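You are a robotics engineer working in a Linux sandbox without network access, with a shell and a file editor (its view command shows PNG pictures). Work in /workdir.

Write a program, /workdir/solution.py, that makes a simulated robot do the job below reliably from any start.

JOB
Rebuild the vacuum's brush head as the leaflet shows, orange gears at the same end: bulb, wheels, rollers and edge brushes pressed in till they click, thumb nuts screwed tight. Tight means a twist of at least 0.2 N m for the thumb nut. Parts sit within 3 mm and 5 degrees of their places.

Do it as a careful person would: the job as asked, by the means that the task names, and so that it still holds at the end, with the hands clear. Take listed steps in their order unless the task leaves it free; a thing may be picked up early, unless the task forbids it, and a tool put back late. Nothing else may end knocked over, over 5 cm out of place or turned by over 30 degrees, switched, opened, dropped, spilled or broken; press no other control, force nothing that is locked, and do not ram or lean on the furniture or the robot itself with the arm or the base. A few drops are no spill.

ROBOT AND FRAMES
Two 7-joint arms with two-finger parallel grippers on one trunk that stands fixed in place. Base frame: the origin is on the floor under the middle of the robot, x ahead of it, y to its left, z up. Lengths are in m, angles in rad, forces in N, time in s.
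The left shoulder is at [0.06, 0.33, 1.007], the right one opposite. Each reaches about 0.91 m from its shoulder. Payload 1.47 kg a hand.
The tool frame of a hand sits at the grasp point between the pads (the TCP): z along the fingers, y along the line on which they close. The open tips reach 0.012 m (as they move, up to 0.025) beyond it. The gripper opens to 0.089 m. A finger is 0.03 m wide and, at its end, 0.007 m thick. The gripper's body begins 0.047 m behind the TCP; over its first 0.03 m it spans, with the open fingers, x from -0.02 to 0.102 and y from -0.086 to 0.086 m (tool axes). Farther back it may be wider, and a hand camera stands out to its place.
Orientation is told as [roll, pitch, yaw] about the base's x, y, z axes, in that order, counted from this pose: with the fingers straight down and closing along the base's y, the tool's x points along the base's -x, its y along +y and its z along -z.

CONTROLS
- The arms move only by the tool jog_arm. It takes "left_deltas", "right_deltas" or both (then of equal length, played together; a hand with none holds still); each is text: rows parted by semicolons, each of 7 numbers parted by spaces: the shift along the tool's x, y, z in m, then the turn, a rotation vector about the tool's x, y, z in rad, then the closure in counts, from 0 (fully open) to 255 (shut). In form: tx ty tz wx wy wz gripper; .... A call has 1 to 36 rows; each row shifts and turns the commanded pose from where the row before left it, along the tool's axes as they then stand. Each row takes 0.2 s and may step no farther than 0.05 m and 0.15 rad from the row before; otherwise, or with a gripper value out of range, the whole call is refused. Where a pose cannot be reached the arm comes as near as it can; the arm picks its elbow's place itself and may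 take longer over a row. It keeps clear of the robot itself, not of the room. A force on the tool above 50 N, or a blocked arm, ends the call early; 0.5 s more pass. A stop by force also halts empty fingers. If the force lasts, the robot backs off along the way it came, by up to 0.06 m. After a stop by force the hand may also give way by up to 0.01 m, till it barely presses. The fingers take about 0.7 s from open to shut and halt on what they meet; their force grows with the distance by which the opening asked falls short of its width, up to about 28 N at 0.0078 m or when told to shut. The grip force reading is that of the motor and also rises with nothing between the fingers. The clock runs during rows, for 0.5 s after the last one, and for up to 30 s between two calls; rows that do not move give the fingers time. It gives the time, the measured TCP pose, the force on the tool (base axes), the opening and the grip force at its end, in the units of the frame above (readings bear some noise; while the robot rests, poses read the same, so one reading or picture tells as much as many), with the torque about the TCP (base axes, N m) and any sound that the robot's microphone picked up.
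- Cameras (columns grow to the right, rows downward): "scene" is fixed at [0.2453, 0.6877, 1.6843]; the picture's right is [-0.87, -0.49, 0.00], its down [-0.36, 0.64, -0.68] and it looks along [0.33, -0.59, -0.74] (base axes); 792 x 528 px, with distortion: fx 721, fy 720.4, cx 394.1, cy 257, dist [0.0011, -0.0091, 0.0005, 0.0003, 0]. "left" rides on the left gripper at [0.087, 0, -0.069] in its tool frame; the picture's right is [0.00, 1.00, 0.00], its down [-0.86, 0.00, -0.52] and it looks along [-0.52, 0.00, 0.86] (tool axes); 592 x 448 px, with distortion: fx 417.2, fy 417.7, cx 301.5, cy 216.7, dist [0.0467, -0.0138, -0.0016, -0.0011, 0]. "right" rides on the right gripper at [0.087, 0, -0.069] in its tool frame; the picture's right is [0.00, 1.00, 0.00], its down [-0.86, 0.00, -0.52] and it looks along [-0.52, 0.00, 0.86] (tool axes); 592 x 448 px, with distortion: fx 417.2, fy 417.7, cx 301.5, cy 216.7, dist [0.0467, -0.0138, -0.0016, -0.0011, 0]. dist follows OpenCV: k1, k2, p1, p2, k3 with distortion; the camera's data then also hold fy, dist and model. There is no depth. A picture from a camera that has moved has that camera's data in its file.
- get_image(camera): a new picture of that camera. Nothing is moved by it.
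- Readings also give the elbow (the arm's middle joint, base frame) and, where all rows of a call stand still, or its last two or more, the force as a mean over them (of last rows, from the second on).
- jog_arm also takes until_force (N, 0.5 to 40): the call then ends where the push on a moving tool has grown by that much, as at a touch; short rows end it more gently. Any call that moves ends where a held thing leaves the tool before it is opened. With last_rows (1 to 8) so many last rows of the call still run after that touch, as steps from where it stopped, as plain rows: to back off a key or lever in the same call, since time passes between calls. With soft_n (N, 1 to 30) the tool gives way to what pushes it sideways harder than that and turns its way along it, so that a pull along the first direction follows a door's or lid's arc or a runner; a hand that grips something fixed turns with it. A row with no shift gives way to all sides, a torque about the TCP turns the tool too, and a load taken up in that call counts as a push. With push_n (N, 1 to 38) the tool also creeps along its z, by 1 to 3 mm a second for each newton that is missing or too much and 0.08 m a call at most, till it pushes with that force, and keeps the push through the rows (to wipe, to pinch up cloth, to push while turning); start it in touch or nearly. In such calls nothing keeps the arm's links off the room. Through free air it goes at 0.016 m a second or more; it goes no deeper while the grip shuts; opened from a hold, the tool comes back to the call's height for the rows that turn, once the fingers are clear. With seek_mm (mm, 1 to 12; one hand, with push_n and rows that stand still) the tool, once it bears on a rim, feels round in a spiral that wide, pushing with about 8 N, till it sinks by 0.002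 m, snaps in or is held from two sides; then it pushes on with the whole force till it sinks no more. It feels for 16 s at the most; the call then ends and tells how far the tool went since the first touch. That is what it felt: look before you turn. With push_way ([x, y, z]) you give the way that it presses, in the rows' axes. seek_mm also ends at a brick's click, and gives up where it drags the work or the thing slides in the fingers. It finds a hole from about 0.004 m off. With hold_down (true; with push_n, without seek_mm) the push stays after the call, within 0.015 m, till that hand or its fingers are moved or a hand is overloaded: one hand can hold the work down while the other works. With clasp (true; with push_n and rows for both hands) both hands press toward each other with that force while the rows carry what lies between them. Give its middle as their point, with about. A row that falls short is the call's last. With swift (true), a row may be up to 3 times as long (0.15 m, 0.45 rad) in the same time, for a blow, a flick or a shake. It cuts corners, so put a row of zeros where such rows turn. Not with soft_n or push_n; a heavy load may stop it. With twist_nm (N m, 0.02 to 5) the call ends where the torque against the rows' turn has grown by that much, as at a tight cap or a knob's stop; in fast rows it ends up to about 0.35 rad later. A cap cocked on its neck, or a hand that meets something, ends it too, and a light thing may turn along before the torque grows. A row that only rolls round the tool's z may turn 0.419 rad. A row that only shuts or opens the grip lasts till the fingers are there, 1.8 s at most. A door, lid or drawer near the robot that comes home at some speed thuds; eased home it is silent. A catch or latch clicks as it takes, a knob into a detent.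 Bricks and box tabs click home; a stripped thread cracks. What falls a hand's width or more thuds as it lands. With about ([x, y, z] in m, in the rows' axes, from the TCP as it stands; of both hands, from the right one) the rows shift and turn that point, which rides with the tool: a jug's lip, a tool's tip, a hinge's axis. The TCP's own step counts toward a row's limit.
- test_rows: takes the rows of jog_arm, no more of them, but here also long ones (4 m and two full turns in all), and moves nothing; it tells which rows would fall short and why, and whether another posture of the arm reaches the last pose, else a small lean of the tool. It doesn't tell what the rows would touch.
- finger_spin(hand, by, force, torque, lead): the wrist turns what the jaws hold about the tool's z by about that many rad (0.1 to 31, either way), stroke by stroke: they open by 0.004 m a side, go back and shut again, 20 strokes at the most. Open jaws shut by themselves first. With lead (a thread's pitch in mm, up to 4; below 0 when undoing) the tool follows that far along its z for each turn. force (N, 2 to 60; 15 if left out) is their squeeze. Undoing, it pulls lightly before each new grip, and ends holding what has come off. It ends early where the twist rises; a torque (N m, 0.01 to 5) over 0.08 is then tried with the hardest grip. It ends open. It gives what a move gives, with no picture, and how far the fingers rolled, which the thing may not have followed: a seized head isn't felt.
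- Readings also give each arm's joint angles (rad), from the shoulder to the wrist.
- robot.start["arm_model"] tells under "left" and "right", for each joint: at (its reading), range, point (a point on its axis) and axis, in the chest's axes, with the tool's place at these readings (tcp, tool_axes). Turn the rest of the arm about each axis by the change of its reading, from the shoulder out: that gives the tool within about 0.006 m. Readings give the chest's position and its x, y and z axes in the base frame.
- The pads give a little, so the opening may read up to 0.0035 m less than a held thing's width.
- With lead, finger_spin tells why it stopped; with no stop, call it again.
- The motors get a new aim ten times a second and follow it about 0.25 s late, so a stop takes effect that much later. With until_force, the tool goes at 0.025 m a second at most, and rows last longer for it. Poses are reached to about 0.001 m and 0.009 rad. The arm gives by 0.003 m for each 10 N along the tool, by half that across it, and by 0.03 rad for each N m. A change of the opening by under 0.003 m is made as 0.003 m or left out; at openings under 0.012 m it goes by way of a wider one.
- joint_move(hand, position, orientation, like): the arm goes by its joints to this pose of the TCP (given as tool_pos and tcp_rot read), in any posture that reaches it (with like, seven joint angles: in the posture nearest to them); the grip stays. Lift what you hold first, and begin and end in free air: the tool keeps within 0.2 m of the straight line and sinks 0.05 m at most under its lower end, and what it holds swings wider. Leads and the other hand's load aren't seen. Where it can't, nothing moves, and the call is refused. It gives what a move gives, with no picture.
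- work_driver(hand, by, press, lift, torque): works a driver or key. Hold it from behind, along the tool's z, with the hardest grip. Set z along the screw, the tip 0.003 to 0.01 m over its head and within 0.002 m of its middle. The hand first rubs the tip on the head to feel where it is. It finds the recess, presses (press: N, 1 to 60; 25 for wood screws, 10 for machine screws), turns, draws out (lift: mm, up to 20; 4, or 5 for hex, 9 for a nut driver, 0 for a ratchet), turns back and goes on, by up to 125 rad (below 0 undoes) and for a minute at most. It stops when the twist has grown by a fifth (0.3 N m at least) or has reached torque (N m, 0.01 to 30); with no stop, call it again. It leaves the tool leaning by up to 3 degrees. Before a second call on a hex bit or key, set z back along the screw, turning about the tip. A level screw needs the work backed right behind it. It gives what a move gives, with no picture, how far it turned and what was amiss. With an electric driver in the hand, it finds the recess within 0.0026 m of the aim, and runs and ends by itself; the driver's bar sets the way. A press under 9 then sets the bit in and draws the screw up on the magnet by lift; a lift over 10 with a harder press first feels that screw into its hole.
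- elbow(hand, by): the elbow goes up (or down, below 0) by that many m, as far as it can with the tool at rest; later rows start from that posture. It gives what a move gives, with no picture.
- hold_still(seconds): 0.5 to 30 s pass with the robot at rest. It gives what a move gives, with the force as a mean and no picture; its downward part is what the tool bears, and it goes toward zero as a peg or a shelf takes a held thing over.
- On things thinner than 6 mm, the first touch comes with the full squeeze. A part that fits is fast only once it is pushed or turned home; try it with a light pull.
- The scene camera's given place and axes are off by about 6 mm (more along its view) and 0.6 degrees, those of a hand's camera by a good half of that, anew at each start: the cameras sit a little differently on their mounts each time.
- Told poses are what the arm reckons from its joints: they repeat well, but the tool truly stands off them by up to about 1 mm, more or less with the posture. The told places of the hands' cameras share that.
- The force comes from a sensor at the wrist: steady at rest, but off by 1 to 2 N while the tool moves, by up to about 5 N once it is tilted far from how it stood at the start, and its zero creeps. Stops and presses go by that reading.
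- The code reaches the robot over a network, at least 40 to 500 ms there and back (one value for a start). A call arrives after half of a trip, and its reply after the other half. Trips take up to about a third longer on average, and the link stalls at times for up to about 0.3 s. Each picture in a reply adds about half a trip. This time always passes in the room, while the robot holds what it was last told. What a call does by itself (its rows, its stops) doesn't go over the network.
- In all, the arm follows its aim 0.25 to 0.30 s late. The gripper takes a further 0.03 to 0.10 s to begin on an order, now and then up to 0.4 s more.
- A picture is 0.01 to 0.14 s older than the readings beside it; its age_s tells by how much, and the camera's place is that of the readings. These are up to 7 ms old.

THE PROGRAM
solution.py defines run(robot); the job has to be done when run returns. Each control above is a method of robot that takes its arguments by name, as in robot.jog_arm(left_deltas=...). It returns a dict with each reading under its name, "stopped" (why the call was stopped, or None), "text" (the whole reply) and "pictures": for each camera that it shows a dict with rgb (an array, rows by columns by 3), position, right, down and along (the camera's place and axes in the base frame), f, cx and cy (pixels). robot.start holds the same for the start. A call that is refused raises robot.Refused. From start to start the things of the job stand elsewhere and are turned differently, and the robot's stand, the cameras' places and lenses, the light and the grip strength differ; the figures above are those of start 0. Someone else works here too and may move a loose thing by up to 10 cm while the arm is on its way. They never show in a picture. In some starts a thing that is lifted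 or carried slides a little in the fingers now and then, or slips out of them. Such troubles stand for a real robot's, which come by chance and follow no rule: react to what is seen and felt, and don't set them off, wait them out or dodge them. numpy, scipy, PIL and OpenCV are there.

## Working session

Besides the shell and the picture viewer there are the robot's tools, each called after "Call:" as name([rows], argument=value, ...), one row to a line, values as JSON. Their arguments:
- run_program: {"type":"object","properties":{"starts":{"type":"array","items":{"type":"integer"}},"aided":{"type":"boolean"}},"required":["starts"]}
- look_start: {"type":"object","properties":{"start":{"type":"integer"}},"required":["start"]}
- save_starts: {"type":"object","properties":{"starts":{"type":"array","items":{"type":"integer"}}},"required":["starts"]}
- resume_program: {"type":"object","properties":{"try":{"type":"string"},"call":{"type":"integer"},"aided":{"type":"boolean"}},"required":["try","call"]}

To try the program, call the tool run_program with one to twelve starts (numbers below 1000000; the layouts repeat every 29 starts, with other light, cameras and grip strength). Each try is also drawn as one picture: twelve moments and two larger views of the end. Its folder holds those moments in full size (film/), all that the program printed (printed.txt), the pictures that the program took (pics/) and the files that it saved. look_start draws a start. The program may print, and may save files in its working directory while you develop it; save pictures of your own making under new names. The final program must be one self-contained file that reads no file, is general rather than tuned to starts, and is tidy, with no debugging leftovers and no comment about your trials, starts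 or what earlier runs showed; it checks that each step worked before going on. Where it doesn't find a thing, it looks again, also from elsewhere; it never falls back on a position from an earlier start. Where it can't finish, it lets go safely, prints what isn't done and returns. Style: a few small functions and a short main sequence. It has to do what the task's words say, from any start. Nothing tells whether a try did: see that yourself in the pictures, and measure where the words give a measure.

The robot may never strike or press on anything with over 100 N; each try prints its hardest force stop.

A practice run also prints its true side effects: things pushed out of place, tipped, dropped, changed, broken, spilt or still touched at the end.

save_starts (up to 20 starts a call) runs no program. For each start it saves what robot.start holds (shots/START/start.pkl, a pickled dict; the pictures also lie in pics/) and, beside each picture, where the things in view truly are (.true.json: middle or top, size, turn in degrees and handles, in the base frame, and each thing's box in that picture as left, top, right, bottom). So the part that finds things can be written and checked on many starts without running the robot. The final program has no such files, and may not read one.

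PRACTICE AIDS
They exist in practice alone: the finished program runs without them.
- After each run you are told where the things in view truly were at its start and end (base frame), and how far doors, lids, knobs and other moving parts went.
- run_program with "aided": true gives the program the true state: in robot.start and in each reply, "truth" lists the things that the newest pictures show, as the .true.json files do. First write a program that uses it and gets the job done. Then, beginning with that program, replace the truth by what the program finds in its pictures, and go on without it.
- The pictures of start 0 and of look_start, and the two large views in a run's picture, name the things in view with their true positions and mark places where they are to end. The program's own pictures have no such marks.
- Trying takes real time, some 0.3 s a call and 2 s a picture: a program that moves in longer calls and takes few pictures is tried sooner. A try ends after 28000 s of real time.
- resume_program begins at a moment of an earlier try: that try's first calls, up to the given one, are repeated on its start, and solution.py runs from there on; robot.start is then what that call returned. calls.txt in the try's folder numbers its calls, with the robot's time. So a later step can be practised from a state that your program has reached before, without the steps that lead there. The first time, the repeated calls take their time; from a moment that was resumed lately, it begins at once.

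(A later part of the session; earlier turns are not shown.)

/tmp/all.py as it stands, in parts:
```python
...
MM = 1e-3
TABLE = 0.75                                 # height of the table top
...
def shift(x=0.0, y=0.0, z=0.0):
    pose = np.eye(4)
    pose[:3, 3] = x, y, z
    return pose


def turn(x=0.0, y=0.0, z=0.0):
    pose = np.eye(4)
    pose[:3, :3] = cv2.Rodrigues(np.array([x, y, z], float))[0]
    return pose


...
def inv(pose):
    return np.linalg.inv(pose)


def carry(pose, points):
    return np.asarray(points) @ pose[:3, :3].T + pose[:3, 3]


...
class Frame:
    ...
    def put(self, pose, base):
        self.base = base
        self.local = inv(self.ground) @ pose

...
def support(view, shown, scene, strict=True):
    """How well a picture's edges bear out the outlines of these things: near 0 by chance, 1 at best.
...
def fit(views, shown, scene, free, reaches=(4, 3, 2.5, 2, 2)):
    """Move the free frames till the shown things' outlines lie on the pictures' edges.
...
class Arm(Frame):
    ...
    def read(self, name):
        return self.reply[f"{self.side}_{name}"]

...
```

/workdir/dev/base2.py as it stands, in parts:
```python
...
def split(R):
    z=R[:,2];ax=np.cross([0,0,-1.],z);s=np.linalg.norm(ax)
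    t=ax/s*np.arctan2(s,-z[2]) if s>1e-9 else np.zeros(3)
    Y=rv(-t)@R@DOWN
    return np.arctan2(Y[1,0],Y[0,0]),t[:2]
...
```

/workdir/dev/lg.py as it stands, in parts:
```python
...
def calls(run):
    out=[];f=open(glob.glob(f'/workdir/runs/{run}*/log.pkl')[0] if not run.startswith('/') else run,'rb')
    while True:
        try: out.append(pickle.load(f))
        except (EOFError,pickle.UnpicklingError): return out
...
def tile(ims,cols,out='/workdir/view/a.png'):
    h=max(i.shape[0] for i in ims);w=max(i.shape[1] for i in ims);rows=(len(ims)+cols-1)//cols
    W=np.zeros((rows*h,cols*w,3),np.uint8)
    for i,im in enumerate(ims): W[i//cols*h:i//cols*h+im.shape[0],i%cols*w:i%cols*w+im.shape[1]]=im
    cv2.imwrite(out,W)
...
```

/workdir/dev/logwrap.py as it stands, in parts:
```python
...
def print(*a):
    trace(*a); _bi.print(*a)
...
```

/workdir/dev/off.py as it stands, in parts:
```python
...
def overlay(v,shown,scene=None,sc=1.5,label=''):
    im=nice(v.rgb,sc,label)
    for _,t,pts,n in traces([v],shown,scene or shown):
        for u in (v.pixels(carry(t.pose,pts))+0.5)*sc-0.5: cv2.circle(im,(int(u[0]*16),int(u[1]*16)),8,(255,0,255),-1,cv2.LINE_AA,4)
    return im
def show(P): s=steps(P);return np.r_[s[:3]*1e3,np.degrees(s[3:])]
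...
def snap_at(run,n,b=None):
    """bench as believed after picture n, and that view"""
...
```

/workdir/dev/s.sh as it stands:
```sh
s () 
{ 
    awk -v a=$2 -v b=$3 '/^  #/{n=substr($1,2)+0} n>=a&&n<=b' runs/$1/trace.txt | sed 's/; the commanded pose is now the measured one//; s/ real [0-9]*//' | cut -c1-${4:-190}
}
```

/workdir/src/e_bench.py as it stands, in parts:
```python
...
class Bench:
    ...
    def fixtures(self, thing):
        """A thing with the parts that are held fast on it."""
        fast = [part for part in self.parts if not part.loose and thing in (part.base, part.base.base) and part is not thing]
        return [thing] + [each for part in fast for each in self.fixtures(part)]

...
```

```bash
cd /workdir; cat > /tmp/tt.py <<'E'
exec(open('/workdir/dev/off.py').read())
C=calls(f'/workdir/runs/{sys.argv[1]}/log.pkl')
for n in map(int,sys.argv[2].split(',')):
    T=C[n][2]['truth'];sh=[t for t in T if 'shell' in t['name']]
    S=shift(*sh[0]['centre'][:2],TABLE)@turn(z=np.radians(sh[0]['yaw']))
    print(n, sh[0]['centre'], sh[0]['yaw'])
    for t in T:
        p=carry(inv(S),t['centre'])*1e3
        if abs(p[0])<150: print('  ',t['name'],np.round(p,1).tolist(),t['yaw']-sh[0]['yaw'],t['tilt'], t.get('size'))
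E
python3 /tmp/tt.py 022_start292 482,484,500; python3 /tmp/tt.py 022_start295 320;  source dev/s.sh; s 022_start295 305 324 170
```

```text
482 [0.566, -0.069, 0.78] -90.0
   brush head shell [0.0, 0.0, 30.0] 0.0 0 [0.288, 0.19, 0.06]
   brush roll [-1.0, -33.0, 39.0] 0.0 146 [0.247, 0.036, 0.036]
   brush motor [61.0, 28.0, 26.0] 0.0 15 [0.092, 0.036, 0.036]
   idler gear [102.0, 0.0, 28.0] 180.0 11 [0.024, 0.03, 0.03]
   circuit board [-51.0, 29.0, 23.0] 0.0 0 [0.06, 0.006, 0.038]
   headlamp lens [0.0, -89.0, 24.0] 180.0 0 [0.103, 0.003, 0.04]
   sole plate [1.0, 0.0, 121.0] 0.0 0 [0.28, 0.19, 0.018]
   bearing block [-119.0, -33.0, 24.0] 180.0 0 [0.012, 0.026, 0.04]
   bearing block [119.0, -33.0, 24.0] 1.0 0 [0.012, 0.026, 0.04]
   headlamp bulb [0.0, -69.0, 20.0] -40.0 0 [0.014, 0.014, 0.032]
   rear wheel [-116.0, 66.0, 43.0] 0.0 12 [0.026, 0.046, 0.046]
   rear wheel [114.0, 67.0, 43.0] 180.0 11 [0.026, 0.046, 0.046]
484 [0.566, -0.069, 0.78] -90.0
   brush head shell [0.0, 0.0, 30.0] 0.0 0 [0.288, 0.19, 0.06]
   brush roll [-1.0, -33.0, 39.0] 0.0 146 [0.247, 0.036, 0.036]
   brush motor [61.0, 28.0, 26.0] 0.0 15 [0.092, 0.036, 0.036]
   idler gear [102.0, 0.0, 28.0] 180.0 11 [0.024, 0.03, 0.03]
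   circuit board [-51.0, 29.0, 23.0] 0.0 0 [0.06, 0.006, 0.038]
   headlamp lens [0.0, -89.0, 24.0] 180.0 0 [0.103, 0.003, 0.04]
   sole plate [1.0, 0.0, 68.0] 0.0 0 [0.28, 0.19, 0.018]
   bearing block [-119.0, -33.0, 24.0] 180.0 0 [0.012, 0.026, 0.04]
   bearing block [119.0, -33.0, 24.0] 1.0 0 [0.012, 0.026, 0.04]
   headlamp bulb [0.0, -69.0, 20.0] -40.0 0 [0.014, 0.014, 0.032]
   rear wheel [-116.0, 66.0, 43.0] 0.0 12 [0.026, 0.046, 0.046]
   rear wheel [114.0, 67.0, 43.0] 180.0 11 [0.026, 0.046, 0.046]
500 [0.563, -0.07, 0.78] -91.0
   brush head shell [0.0, 0.0, 30.0] 0.0 0 [0.288, 0.19, 0.06]
   brush roll [-0.4, -33.0, 39.0] 0.0 146 [0.247, 0.036, 0.036]
   brush motor [61.5, 29.1, 26.0] 0.0 16 [0.092, 0.036, 0.036]
   idler gear [102.0, -0.2, 28.0] 180.0 11 [0.024, 0.03, 0.03]
   circuit board [-50.5, 29.1, 23.0] 0.0 0 [0.06, 0.006, 0.038]
   headlamp lens [0.6, -89.0, 24.0] 180.0 0 [0.103, 0.003, 0.04]
   sole plate [0.0, 0.0, 65.0] 0.0 0 [0.28, 0.19, 0.018]
   bearing block [-118.4, -33.1, 24.0] 180.0 0 [0.012, 0.026, 0.04]
   bearing block [119.6, -31.9, 24.0] 1.0 0 [0.012, 0.026, 0.04]
   headlamp bulb [0.2, -69.0, 20.0] -40.0 0 [0.014, 0.014, 0.032]
   rear wheel [-115.2, 66.0, 43.0] 0.0 12 [0.026, 0.046, 0.046]
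   rear wheel [114.8, 68.0, 43.0] 180.0 11 [0.026, 0.046, 0.046]
320 [0.564, -0.069, 0.78] -90.0
   brush head shell [0.0, 0.0, 30.0] 0.0 0 [0.288, 0.19, 0.06]
   brush roll [0.0, -32.0, 39.0] 0.0 11 [0.247, 0.036, 0.036]
   brush motor [60.0, 27.0, 26.0] 0.0 14 [0.092, 0.036, 0.036]
   idler gear [103.0, 0.0, 28.0] 180.0 11 [0.024, 0.03, 0.03]
   circuit board [-50.0, 30.0, 23.0] 1.0 0 [0.06, 0.006, 0.038]
   headlamp lens [0.0, -89.0, 24.0] 180.0 0 [0.103, 0.003, 0.04]
   sole plate [0.0, 1.0, 53.0] 1.0 0 [0.28, 0.19, 0.018]
   bearing block [-119.0, -34.0, 24.0] 180.0 0 [0.012, 0.026, 0.04]
   bearing block [119.0, -32.0, 24.0] 0.0 0 [0.012, 0.026, 0.04]
   headlamp bulb [0.0, -69.0, 20.0] -39.0 0 [0.014, 0.014, 0.032]
   rear wheel [-116.0, 66.0, 43.0] 1.0 11 [0.026, 0.046, 0.046]
   rear wheel [114.0, 68.0, 43.0] 181.0 11 [0.026, 0.046, 0.046]
  #305 t694 jog_a R  [739.0, -417.2, 117.6] [0.5, -0.3, -89.8] F [0.4, -0.7, 0.9] T [0.07, 0.08, -0.01] w60.0 f0   
  #306 pic right 
    match sole tray span 0.012 -> 0.61 [676.5, -416.6, -0.1, 0.0, -0.0, -89.2]
    match sole plate span 0.015 -> 0.62 [1.7, 59.1, 12.8, 0.7, -0.2, -0.6]
    locate sole plate local [1.7, 59.1, 12.8, 0.7, -0.2, -0.6] true [0.4, 0.5, 8.2] yaw -90.0 tilt 0
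  #307 t699 jog_a R  [739.2, -416.8, 79.0] [0.7, -0.3, -89.9] F [0.5, 0.1, 0.1] T [-0.05, 0.11, -0.02] w27.2 f0   
  #308 t702 jog_a R {'until_force': 5} [737.2, -417.2, 40.7] [0.6, -0.3, -89.9] F [0.3, 0.0, 0.3] T [-0.03, 0.08, -0.02] w27.2 f0   
  #309 t703 jog_a R  [736.3, -417.3, 41.3] [0.7, -0.3, -89.9] F [-0.2, 0.2, 2.1] T [-0.01, -0.01, -0.01] w10.8 f28   
  #310 t704 jog_a R  [736.3, -416.8, 64.9] [0.7, -0.3, -89.9] F [0.2, 0.1, -1.8] T [-0.05, 0.05, -0.02] w10.8 f28   
  #311 t708 jog_a R  [565.8, -69.2, 147.8] [-0.1, -0.1, -89.9] F [0.5, 0.2, -1.6] T [-0.06, 0.09, -0.01] w10.8 f27   
  #312 pic right 
    held sole plate true [0.3, 1.3, 7.7] yaw -90.0 tilt 1
    match shell span 0.012 -> 0.55 [564.5, -69.5, -0.2, -0.1, 0.0, -89.7]
  #313 t714 jog_a R {'until_force': 6} [566.4, -69.4, 94.0] [-0.1, -0.1, -89.5] F [0.5, 0.0, -1.6] T [-0.03, 0.08, -0.01] w10.8 f28   
  #314 pic right 
    held sole plate true [0.7, 0.5, 7.5] yaw -89.0 tilt 1
  #315 t715 jog_a R {'until_force': 6} [566.6, -69.3, 90.1] [-0.1, -0.1, -89.5] F [0.4, -0.1, -1.7] T [-0.01, 0.07, -0.01] w10.8 f28   
  #316 t718 jog_a R {'until_force': 4} [566.8, -69.4, 74.2] [0.1, -0.3, -89.5] F [0.4, 0.0, -1.6] T [-0.02, 0.1, -0.01] w10.8 f28  row 11 (right hand): FORCE; the command
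    lower sole plate HIGH 1.9
  #317 t719 jog_a R  [567.1, -69.3, 74.3] [-0.2, 0.1, -89.5] F [0.3, -0.2, 0.2] T [-0.01, 0.08, -0.02] w19.2 f0   
  #318 t721 jog_a R  [566.7, -68.9, 99.9] [-0.5, 0.5, -89.5] F [0.4, 0.0, 0.0] T [-0.03, 0.08, -0.01] w19.2 f0   
  #319 t723 jog_a R  [616.8, -42.8, 280.2] [0.0, 0.2, -152.7] F [0.3, -0.1, -0.1] T [-0.01, 0.07, -0.02] w88.4 f0   
  #320 pic right 
  #321 t726 jog_a R  [604.7, -112.6, 280.7] [-0.1, -0.1, 132.8] F [0.2, -0.3, 0.0] T [0.02, 0.06, -0.02] w88.4 f0   
  #322 pic right 
  #323 t731 jog_a R  [553.1, -11.2, 280.3] [-0.1, -0.1, -78.5] F [0.5, -0.1, -0.1] T [-0.01, 0.11, -0.02] w88.4 f0   
  #324 pic right 
    match shell span 0.012 -> 0.65 [564.1, -69.6, -0.1, -0.1, -0.1, -89.4]
    seatfit sole plate 3 views 0.64 out 0.6 [-0.1, 0.0, 0.3]
    seatfit sole plate 3 views 0.64 out 0.6 [-0.1, 0.0, 0.3]
    inspect sole plate true [1.1, 0.4, 8.8] yaw -89.0 tilt 0
--- state 324 thumb nut
    slide drive tray [629.2, 362.2, -0.2, -0.0, -0.1, -90.8]
    slide sole tray [676.5, -416.6, -0.1, 0.0, -0.0, -89.2]
    slide shell [563.9, -69.5, 0.2, -0.1, -0.1, -89.3]
    next_move === thumb nut right (1, 26, -4.5, (0, 0, 0)) grasp [0.0, 0.0, 20.0, -0.0, -0.0, -120.0] open [0.042 0.042] 
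```

```bash
cd /workdir; source dev/s.sh; s 022_start294 197 262 165
```

```text
  #197 pic left 
    match shell span 0.012 -> 0.64 [620.4, 63.1, -1.7, -0.1, 0.0, -90.3]
    seatfit motor 3 views 0.47 out 1.7 [0.6, -1.3, -0.5]
    seatfit motor 3 views 0.51 out 2.4 [1.4, -1.4, -0.9]
    inspect motor true [-1.3, -11.2, 1.8] yaw -90.0 tilt 8
--- state 197 lens
    slide drive tray [628.7, 363.3, 0.0, -0.1, 0.0, -89.4]
    slide sole tray [676.0, -433.6, 0.8, -0.2, -0.0, -91.2]
    slide shell [620.7, 63.4, -1.8, -0.1, 0.1, -90.5]
    next_move === lens left (1, 3.2, 3, (0, 0, 0)) grasp [0.0, 0.0, 28.0, 0.0, 0.0, 0.0] open [0.019 0.008] 
  #198 t503 jog_a L  [690.7, 317.0, 126.6] [-0.1, -0.1, -89.4] F [-0.2, 0.0, -0.5] T [0.01, -0.06, 0.0] w60.1 f0   
  #199 pic left 
    match drive tray span 0.012 -> 0.44 [627.2, 361.7, -0.1, -0.1, 0.0, -90.0]
    confirm lens True 0.84 seat 296.6
    locate lens local [47.5, 62.9, 24.1, -0.3, 0.0, -1.1] true [0.8, 0.7, 0.1] yaw -91.0 tilt 0
  #200 t506 jog_a L  [690.5, 314.3, 87.2] [-0.3, -0.1, -91.0] F [-0.3, 0.0, 0.0] T [0.0, -0.07, 0.01] w18.7 f0   
  #201 t509 jog_a L {'until_force': 5} [690.3, 314.9, 52.1] [-0.4, -0.1, -91.0] F [-0.3, -0.1, 0.0] T [0.01, -0.08, 0.0] w18.7 f0   
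  #202 t510 jog_a L  [690.2, 314.9, 52.2] [-0.3, -0.1, -91.0] F [-0.1, -0.1, 0.0] T [0.02, -0.07, 0.01] w2.9 f24   
  #203 t512 jog_a L  [689.9, 314.4, 76.6] [-0.4, -0.1, -91.0] F [-0.4, 0.4, -0.4] T [-0.06, -0.08, 0.01] w2.9 f25   
  #204 t518 jog_a L  [530.1, 63.7, 125.7] [0.3, -0.2, 89.5] F [-0.2, -0.1, -0.4] T [0.02, -0.07, 0.01] w2.9 f25 q3 0.62  
  #205 pic left 
    held lens true [0.0, -0.3, -0.4] yaw 90.0 tilt 0
    match shell span 0.012 -> 0.52 [620.3, 58.9, 0.2, -0.0, 0.0, -89.5]
  #206 t523 jog_a L {'until_force': 6} [529.9, 57.6, 100.5] [-0.1, 0.0, 90.3] F [-0.1, 0.3, -0.6] T [-0.03, -0.02, -0.01] w2.9 f25 q3 0.59  
  #207 pic left 
    held lens true [0.0, -1.1, -0.2] yaw 90.0 tilt 0
  #208 t524 jog_a L {'until_force': 6} [530.3, 57.7, 96.2] [0.0, 0.0, 90.3] F [-0.6, 0.4, 0.0] T [-0.05, -0.12, 0.01] w2.9 f25 q3 0.59  
  #209 t526 jog_a L {'until_force': 4} [531.3, 57.1, 92.7] [0.0, 0.1, 90.3] F [-0.8, 0.0, 0.7] T [-0.03, -0.11, 0.01] w2.9 f25 q3 0.59 row 5 (left hand): FORCE; the 
    lower lens HIGH 40.1
  #210 t533 jog_a L {'push_n': 4} [530.3, 56.5, 92.5] [0.1, 0.3, 90.2] F [-0.8, -0.3, 3.8] T [-0.25, -0.11, -0.01] w2.9 f25 q3 0.59  
  #211 t534 jog_a L {'push_n': 2, 'soft_n': 1} [530.2, 58.3, 92.7] [0.3, 0.0, 90.3] F [-0.1, 0.0, 1.0] T [-0.1, -0.07, 0.01] w2.9 f25 q3 0.59  
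    rub lens 0.002 RUBBED 40.1
  #212 t536 jog_a L {'until_force': 4} [531.1, 57.0, 92.6] [0.3, -0.1, 90.2] F [-0.7, 0.5, 0.7] T [-0.12, -0.09, -0.02] w2.9 f25 q3 0.59 row 3 (left hand): FORCE; th
    lower lens HIGH 40.0
  #213 t542 jog_a L {'push_n': 4} [530.7, 57.0, 92.1] [-0.1, 0.5, 90.3] F [-0.3, -0.4, 3.6] T [-0.24, -0.02, 0.0] w2.9 f25 q3 0.59  
  #214 t544 jog_a L {'push_n': 2, 'soft_n': 1} [530.6, 57.5, 92.2] [-0.1, 0.4, 90.4] F [0.3, -0.6, 2.5] T [-0.17, -0.03, 0.02] w2.9 f25 q3 0.58  
    rub lens 0.003 RUBBED 39.6
  #215 t546 jog_a L {'until_force': 4} [530.6, 57.8, 92.6] [0.0, 0.1, 90.3] F [-0.3, 0.3, 1.0] T [-0.03, -0.02, -0.01] w2.9 f25 q3 0.58 row 3 (left hand): FORCE; the
    lower lens HIGH 40.0
  #216 t552 jog_a L {'push_n': 4} [530.5, 57.4, 92.2] [-0.1, 0.5, 90.2] F [-0.3, -0.2, 3.5] T [-0.28, -0.07, 0.01] w2.9 f25 q3 0.58  
  #217 t554 jog_a L {'push_n': 2, 'soft_n': 1} [530.6, 57.4, 92.3] [-0.1, 0.3, 90.2] F [-0.7, 0.5, 2.5] T [-0.16, -0.02, -0.03] w2.9 f26 q3 0.58  
    rub lens 0.004 RUBBED 39.7
  #218 t555 jog_a L {'until_force': 4} [530.9, 56.8, 92.2] [0.1, 0.3, 90.1] F [-0.8, 0.2, 1.5] T [-0.14, -0.06, -0.02] w2.9 f24 q3 0.58 row 3 (left hand): FORCE; the
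    lower lens HIGH 39.6
  #219 t557 jog_a L  [531.2, 57.5, 121.6] [0.1, 0.2, 90.1] F [-0.3, 0.3, -0.5] T [-0.03, -0.09, 0.0] w2.9 f25 q3 0.60  
    gauge lens slid [-0.5, 0.0, 0.3]
  #220 t559 jog_a L  [529.7, 58.3, 127.6] [-0.2, -0.2, 90.7] F [0.0, 0.3, 0.0] T [-0.05, -0.02, 0.01] w2.9 f25 q3 0.60  
  #221 pic left 
    held lens true [0.2, -0.9, -0.3] yaw 91.0 tilt 0
    match shell span 0.012 -> 0.55 [620.1, 60.4, -0.3, -0.0, 0.1, -89.9]
  #222 t563 jog_a L {'until_force': 6} [529.4, 60.4, 100.0] [-0.1, -0.2, 90.2] F [-0.6, 0.3, 0.2] T [-0.05, -0.12, 0.01] w2.9 f25 q3 0.58  
  #223 pic left 
    held lens true [-0.5, -1.0, 0.3] yaw 90.0 tilt 0
  #224 t564 jog_a L {'until_force': 6} [529.5, 59.8, 95.5] [-0.1, -0.2, 90.1] F [-0.5, 0.4, -0.2] T [-0.05, -0.1, 0.0] w2.9 f25 q3 0.58  
  #225 t566 jog_a L {'until_force': 4} [530.3, 59.1, 92.6] [-0.2, -0.2, 90.1] F [-0.4, 0.6, 0.6] T [-0.14, -0.05, 0.0] w2.9 f25 q3 0.57 row 5 (left hand): FORCE; the
    lower lens HIGH 40.5
  #226 t573 jog_a L {'push_n': 4} [530.3, 59.0, 92.1] [0.0, 0.3, 90.2] F [-0.3, 0.1, 3.8] T [-0.29, -0.04, -0.01] w2.9 f25 q3 0.57  
  #227 t574 jog_a L {'push_n': 2, 'soft_n': 1} [530.1, 59.1, 92.1] [0.0, 0.3, 90.2] F [0.9, -1.2, 2.6] T [-0.27, -0.07, 0.01] w2.9 f25 q3 0.57  
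    rub lens 0.002 RUBBED 40.0
  #228 t576 jog_a L {'until_force': 4} [530.0, 59.2, 92.3] [0.2, 0.1, 90.2] F [-0.5, 0.3, 1.4] T [-0.21, -0.07, -0.01] w2.9 f25 q3 0.57 row 3 (left hand): FORCE; the
    lower lens HIGH 40.2
  #229 t582 jog_a L {'push_n': 4} [530.3, 59.6, 92.3] [0.0, -0.1, 90.2] F [0.1, -0.5, 2.5] T [-0.21, -0.07, 0.01] w2.9 f25 q3 0.57  
  #230 t584 jog_a L {'push_n': 2, 'soft_n': 1} [530.3, 59.9, 92.5] [0.1, -0.4, 90.2] F [-0.3, 0.6, 1.1] T [-0.11, -0.06, -0.01] w2.9 f25 q3 0.57  
    rub lens 0.003 RUBBED 40.4
  #231 t585 jog_a L {'until_force': 4} [530.6, 58.9, 92.3] [0.0, -0.1, 90.1] F [-0.4, 0.1, 0.6] T [-0.09, -0.08, 0.0] w2.9 f25 q3 0.57 row 3 (left hand): FORCE; the 
    lower lens HIGH 40.2
  #232 t592 jog_a L {'push_n': 4} [530.2, 58.4, 92.2] [0.2, 0.0, 90.0] F [-0.4, -0.4, 3.8] T [-0.26, -0.03, -0.02] w2.9 f24 q3 0.57  
  #233 t593 jog_a L {'push_n': 2, 'soft_n': 1} [530.5, 59.7, 92.2] [0.3, -0.4, 90.1] F [0.1, 0.2, 1.2] T [-0.08, 0.01, 0.0] w2.9 f25 q3 0.56  
    rub lens 0.004 RUBBED 40.1
  #234 t595 jog_a L {'until_force': 4} [531.0, 58.9, 92.0] [0.2, -0.1, 90.0] F [-0.6, 0.2, 0.2] T [-0.1, -0.11, 0.01] w2.9 f25 q3 0.56 row 3 (left hand): FORCE; the 
    lower lens HIGH 39.9
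  #235 t597 jog_a L  [530.9, 59.6, 122.8] [0.2, -0.1, 90.0] F [-0.6, 0.5, -0.2] T [-0.06, -0.11, 0.0] w2.9 f25 q3 0.58  
Mishap: the lens would not go into its seat.
  #236 t599 jog_a L  [530.3, 59.9, 153.0] [0.2, -0.1, 90.0] F [-0.5, 0.4, -0.3] T [-0.06, -0.1, 0.0] w2.9 f25 q3 0.60  
  #237 t600 jog_a L  [530.2, 59.9, 152.6] [0.2, -0.2, 90.0] F [-0.6, 0.3, -0.4] T [-0.04, -0.12, 0.0] w2.9 f25 q3 0.60  
    slide drive tray [627.2, 361.7, -0.1, -0.1, 0.0, -90.0]
    slide sole tray [676.0, -433.6, 0.8, -0.2, -0.0, -91.2]
    slide shell [620.2, 60.4, -0.5, -0.1, 0.1, -89.9]
  #238 t602 jog_a L  [529.9, 59.9, 126.7] [0.2, -0.2, 90.0] F [-0.4, 0.8, 0.1] T [-0.11, -0.1, 0.01] w2.9 f25 q3 0.58  
  #239 pic left 
    held lens true [0.2, -0.5, 0.6] yaw 90.0 tilt 1
    match shell span 0.012 -> 0.53 [618.8, 62.3, -0.9, -0.0, 0.1, -90.7]
  #240 t606 jog_a L {'until_force': 6} [527.9, 63.0, 99.5] [0.2, -0.2, 89.5] F [-0.1, 0.4, 0.3] T [-0.06, -0.04, 0.01] w2.9 f25 q3 0.57  
  #241 pic left 
    held lens true [0.2, -0.6, -0.2] yaw 90.0 tilt 1
  #242 t607 jog_a L {'until_force': 6} [529.2, 63.2, 95.4] [0.2, -0.2, 89.5] F [-0.4, 0.5, 0.1] T [-0.07, -0.08, 0.01] w2.9 f25 q3 0.56  
  #243 t609 jog_a L {'until_force': 4} [529.9, 62.7, 92.0] [0.1, 0.0, 89.4] F [-0.4, 0.2, 0.3] T [-0.08, -0.06, 0.0] w2.9 f25 q3 0.56 row 4 (left hand): FORCE; the c
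    lower lens HIGH 40.6
  #244 t616 jog_a L {'push_n': 4} [529.4, 62.1, 91.9] [-0.1, 0.2, 89.5] F [-1.5, -0.3, 3.6] T [-0.26, -0.07, -0.04] w2.9 f24 q3 0.56  
  #245 t617 jog_a L {'push_n': 2, 'soft_n': 1} [529.1, 62.5, 92.0] [-0.2, 0.1, 89.6] F [-0.3, -0.3, 2.6] T [-0.2, -0.11, 0.02] w2.9 f25 q3 0.56  
    rub lens 0.002 RUBBED 40.6
  #246 t619 jog_a L {'until_force': 4} [529.1, 62.9, 92.2] [-0.1, -0.1, 89.6] F [-0.7, 0.8, 1.7] T [-0.12, -0.08, 0.0] w2.9 f25 q3 0.56 row 3 (left hand): FORCE; the
    lower lens HIGH 40.8
  #247 t625 jog_a L {'push_n': 4} [529.3, 62.3, 91.5] [-0.1, 0.3, 89.2] F [-2.2, -1.0, 4.8] T [-0.29, -0.12, -0.03] w2.9 f25 q3 0.56  
  #248 t627 jog_a L {'push_n': 2, 'soft_n': 1} [528.8, 62.8, 91.8] [-0.1, -0.1, 89.3] F [-1.4, 0.0, 1.6] T [-0.08, -0.15, -0.02] w2.9 f25 q3 0.56  
    rub lens 0.003 RUBBED 40.4
  #249 t628 jog_a L {'until_force': 4} [529.3, 62.4, 91.6] [-0.2, 0.1, 89.2] F [-0.9, 0.2, 0.5] T [-0.04, -0.12, -0.01] w2.9 f25 q3 0.56 row 3 (left hand): FORCE; th
    lower lens HIGH 40.2
  #250 t634 jog_a L {'push_n': 4} [529.2, 62.0, 91.2] [-0.2, 0.4, 89.3] F [-1.9, 1.0, 4.7] T [-0.33, -0.04, -0.06] w2.9 f25 q3 0.56  
  #251 t636 jog_a L {'push_n': 2, 'soft_n': 1} [528.9, 62.0, 91.9] [-0.3, -0.5, 89.4] F [-0.6, 0.2, 1.8] T [-0.15, -0.08, -0.01] w2.9 f25 q3 0.55  
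    rub lens 0.004 RUBBED 40.6
  #252 t638 jog_a L {'until_force': 4} [529.0, 62.0, 91.8] [-0.3, -0.3, 89.3] F [-0.9, 0.6, 0.5] T [-0.09, -0.11, -0.01] w2.9 f25 q3 0.55 row 3 (left hand): FORCE; t
    lower lens HIGH 40.5
  #253 t640 jog_a L  [529.5, 62.0, 122.6] [-0.4, -0.3, 89.8] F [-0.5, 0.1, -0.1] T [-0.01, -0.11, 0.0] w2.9 f25 q3 0.57  
    gauge lens slid [-0.5, 0.0, 0.3]
  #254 t642 jog_a L  [528.6, 63.2, 125.5] [0.0, -0.1, 89.7] F [-0.6, 0.1, -0.2] T [-0.01, -0.12, 0.01] w2.9 f24 q3 0.57  
  #255 pic left 
    held lens true [0.4, -1.8, -0.2] yaw 90.0 tilt 1
    match shell span 0.012 -> 0.56 [618.8, 63.8, -0.3, -0.1, 0.0, -90.2]
  #256 t645 jog_a L {'until_force': 6} [528.2, 63.9, 100.5] [0.0, -0.1, 89.7] F [-0.6, 0.5, 0.2] T [-0.07, -0.11, 0.01] w2.9 f25 q3 0.55  
  #257 pic left 
    held lens true [0.8, -1.5, -0.2] yaw 90.0 tilt 1
  #258 t647 jog_a L {'until_force': 6} [528.5, 63.8, 96.5] [0.0, -0.1, 89.7] F [-0.4, 0.2, 0.2] T [-0.03, -0.09, 0.0] w2.9 f25 q3 0.55  
  #259 t649 jog_a L {'until_force': 4} [529.0, 63.7, 91.2] [0.0, 0.2, 89.6] F [-0.9, 0.7, 0.5] T [-0.12, -0.13, -0.01] w2.9 f25 q3 0.55 row 5 (left hand): FORCE; the
    lower lens HIGH 38.9
  #260 t656 jog_a L {'push_n': 4} [528.8, 63.5, 91.0] [0.0, 0.4, 89.6] F [-0.4, -0.3, 3.6] T [-0.25, -0.1, 0.02] w2.9 f24 q3 0.55  
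  #261 t657 jog_a L {'push_n': 2, 'soft_n': 1} [528.6, 64.2, 91.0] [0.1, 0.2, 89.6] F [-0.9, 0.7, 2.9] T [-0.15, -0.1, 0.0] w2.9 f25 q3 0.55  
    rub lens 0.002 RUBBED 38.7
  #262 t659 jog_a L {'until_force': 4} [529.1, 63.9, 91.1] [0.1, 0.1, 89.6] F [-0.9, 0.7, 1.5] T [-0.11, -0.1, -0.01] w2.9 f26 q3 0.55 row 3 (left hand): FORCE; the 
    lower lens HIGH 38.8
```

```bash
cd /workdir; python3 /tmp/tt.py 022_start294 205,207,221,223,241,257 | grep -E "^[0-9]|lens"; python3 dev/lg.py 2 1.5 022_start294:205,207,223,257; grep -E "calibrate" runs/022_start29*/trace.txt | cut -c1-170
```

```text
205 [0.621, 0.063, 0.78] -90.0
   headlamp lens [-1.0, -91.0, 97.0] 180.0 0 [0.103, 0.003, 0.04]
207 [0.621, 0.063, 0.78] -90.0
   headlamp lens [6.0, -91.0, 72.0] 180.0 0 [0.103, 0.003, 0.04]
221 [0.621, 0.063, 0.78] -90.0
   headlamp lens [5.0, -91.0, 99.0] 181.0 0 [0.103, 0.003, 0.04]
223 [0.621, 0.063, 0.78] -90.0
   headlamp lens [3.0, -92.0, 72.0] 180.0 0 [0.103, 0.003, 0.04]
241 [0.62, 0.065, 0.78] -90.0
   headlamp lens [2.0, -92.0, 71.0] 180.0 1 [0.103, 0.003, 0.04]
257 [0.619, 0.067, 0.78] -90.0
   headlamp lens [4.0, -90.0, 72.0] 180.0 1 [0.103, 0.003, 0.04]
runs/022_start292/trace.txt:    calibrate (np.True_, [-0.4, -3.2, -1.7, 0.2, -0.3, 0.4], [684.1, 9.7, 1.1, 0.2, -0.0, 18.8])
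runs/022_start292/trace.txt:    calibrate (np.True_, [2.4, 1.3, -1.1, -0.1, -0.4, -0.0], [684.6, 9.2, -0.8, 0.1, -0.1, 19.1])
runs/022_start294/trace.txt:    calibrate (np.True_, [0.2, 0.5, -2.7, 0.3, -0.1, 1.1], [677.2, -94.0, 1.2, 0.0, -0.0, -76.1])
runs/022_start294/trace.txt:    calibrate (np.True_, [-1.2, -0.4, -0.9, -0.3, 0.1, 0.2], [677.5, -93.4, -2.1, 0.1, 0.1, -75.5])
runs/022_start295/trace.txt:    calibrate (np.True_, [2.2, 1.2, -2.0, -0.2, -0.1, -0.4], [690.2, -105.1, -0.9, -0.0, 0.1, 15.2])
runs/022_start295/trace.txt:    calibrate (np.True_, [-0.9, -3.2, -1.6, 0.1, -0.0, 0.2], [690.7, -104.8, 0.1, 0.0, 0.1, 14.9])
runs/022_start296/trace.txt:    calibrate (np.True_, [-0.8, -0.2, -4.5, -0.1, -0.0, 0.1], [716.7, -52.3, -0.6, -0.0, 0.0, -85.0])
runs/022_start296/trace.txt:    calibrate (np.True_, [0.2, 1.6, 2.2, -0.3, 0.1, -0.3], [717.5, -52.9, -1.1, -0.1, -0.0, -84.5])
```

View /workdir/view/a.png

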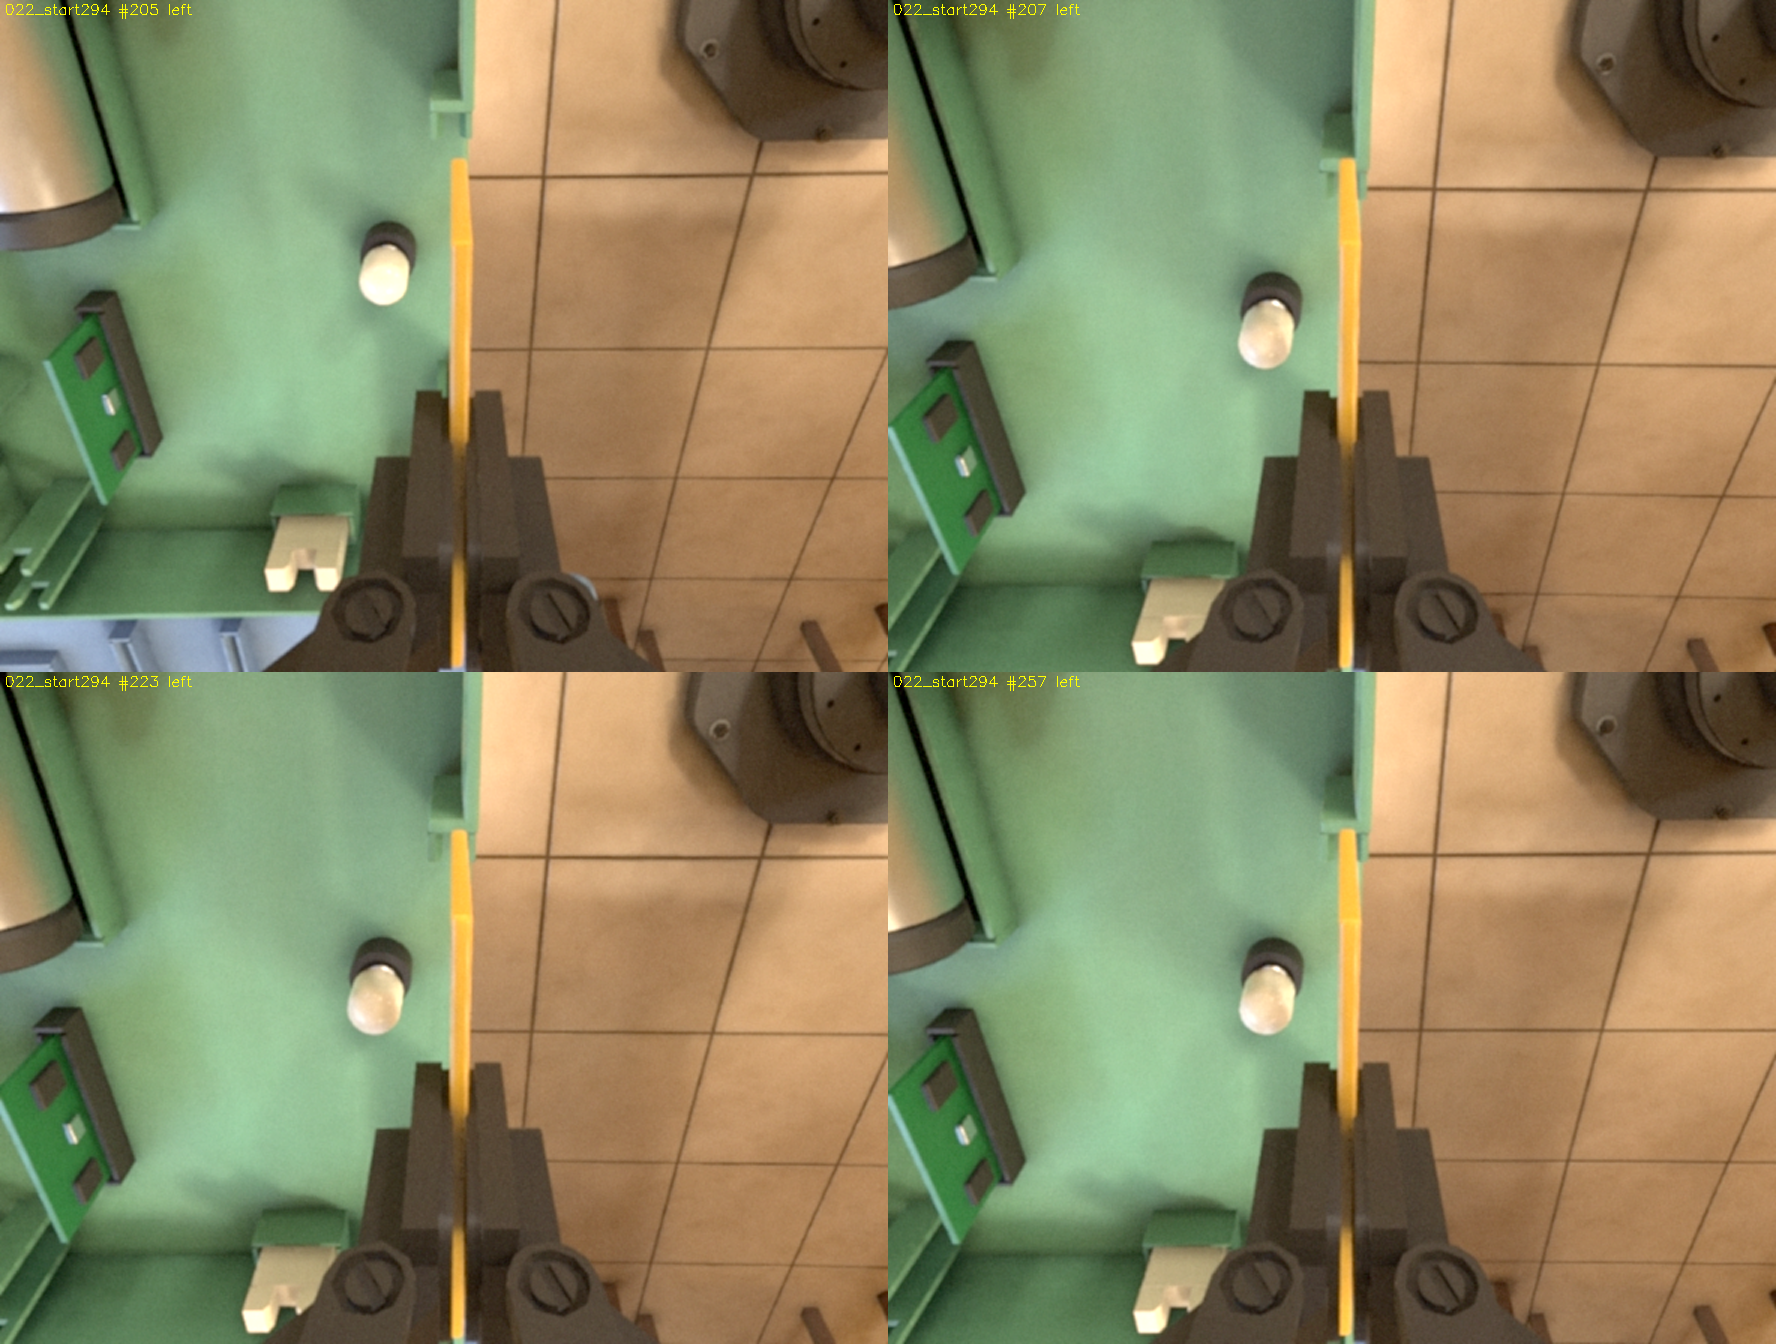

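```bash
cd /workdir; cat > /tmp/r1.py <<'E'
exec(open('/workdir/dev/off.py').read())
ims=[]
for n in (205,207):
    b,v=snap_at('022_start294',n)
    print(show(b.shell.pose),[ (t['centre'],t['yaw']) for t in v.truth if 'shell' in t['name']], support(v,b.fixtures(b.shell),b.known))
    ims.append(overlay(v,b.fixtures(b.shell),b.known,1.6,str(n)))
    p0=b.shell.pose
    for dy in range(-2,9):
        b.shell.put(shift(y=dy*MM)@p0,b.table); s0=support(v,b.fixtures(b.shell),b.known)
        fit([v],b.fixtures(b.shell),b.known,{b.shell:(3,3,1,0.15,0.15,2)})
        print(dy,round(s0,2),round(support(v,b.fixtures(b.shell),b.known),2),show(b.shell.pose))
    b.shell.put(shift(0.621,0.063,TABLE)@turn(z=-np.pi/2),b.table)
    ims.append(overlay(v,b.fixtures(b.shell),b.known,1.6,'true'))
tile(ims,2)
E
OMP_NUM_THREADS=1 timeout 500 python3 /tmp/r1.py
```

```text
[620.27  58.86 750.21  -0.     0.04 -89.53] [([0.621, 0.063, 0.78], -90.0)] 0.5192244845423238
-2 0.35 0.41 [620.21  57.59 749.72  -0.04   0.01 -89.49]
-1 0.47 0.51 [620.05  58.22 750.26   0.04   0.08 -89.58]
0 0.52 0.54 [620.08  59.16 750.1   -0.     0.14 -89.78]
1 0.51 0.55 [620.15  59.78 750.01  -0.06   0.09 -89.85]
2 0.46 0.47 [620.13  60.98 749.64  -0.07   0.   -89.55]
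3 0.41 0.41 [620.09  61.7  750.45   0.03   0.05 -89.61]
4 0.32 0.36 [620.13  62.52 750.08   0.02   0.04 -89.6 ]
5 0.22 0.31 [620.2   63.32 749.72  -0.02   0.01 -89.56]
6 0.17 0.22 [620.28  64.5  749.71  -0.03  -0.01 -89.51]
7 0.16 0.17 [620.18  66.33 749.85  -0.01   0.02 -89.51]
8 0.17 0.18 [620.17  67.14 749.75  -0.03   0.02 -89.56]
[620.12  58.84 750.1   -0.03   0.03 -89.7 ] [([0.621, 0.063, 0.78], -90.0)] 0.44724825413614877
-2 0.29 0.36 [619.99  57.33 749.88  -0.04   0.03 -89.61]
-1 0.4 0.41 [619.94  57.92 749.91  -0.03   0.05 -89.62]
0 0.45 0.47 [620.13  59.33 749.5   -0.06   0.06 -89.89]
1 0.43 0.48 [620.23  59.78 749.34  -0.06   0.04 -89.97]
2 0.45 0.44 [620.04  61.18 749.72  -0.07   0.04 -89.66]
3 0.39 0.43 [620.13  61.55 749.76  -0.1    0.04 -89.71]
4 0.28 0.37 [620.41  62.73 749.18  -0.07  -0.01 -89.85]
5 0.19 0.25 [620.12  63.19 749.69  -0.03   0.02 -89.56]
6 0.16 0.18 [619.96  64.54 749.83  -0.05   0.02 -89.59]
7 0.16 0.18 [619.96  65.91 749.85  -0.04   0.02 -89.56]
8 0.18 0.2 [620.    66.94 749.75  -0.05   0.03 -89.58]
```

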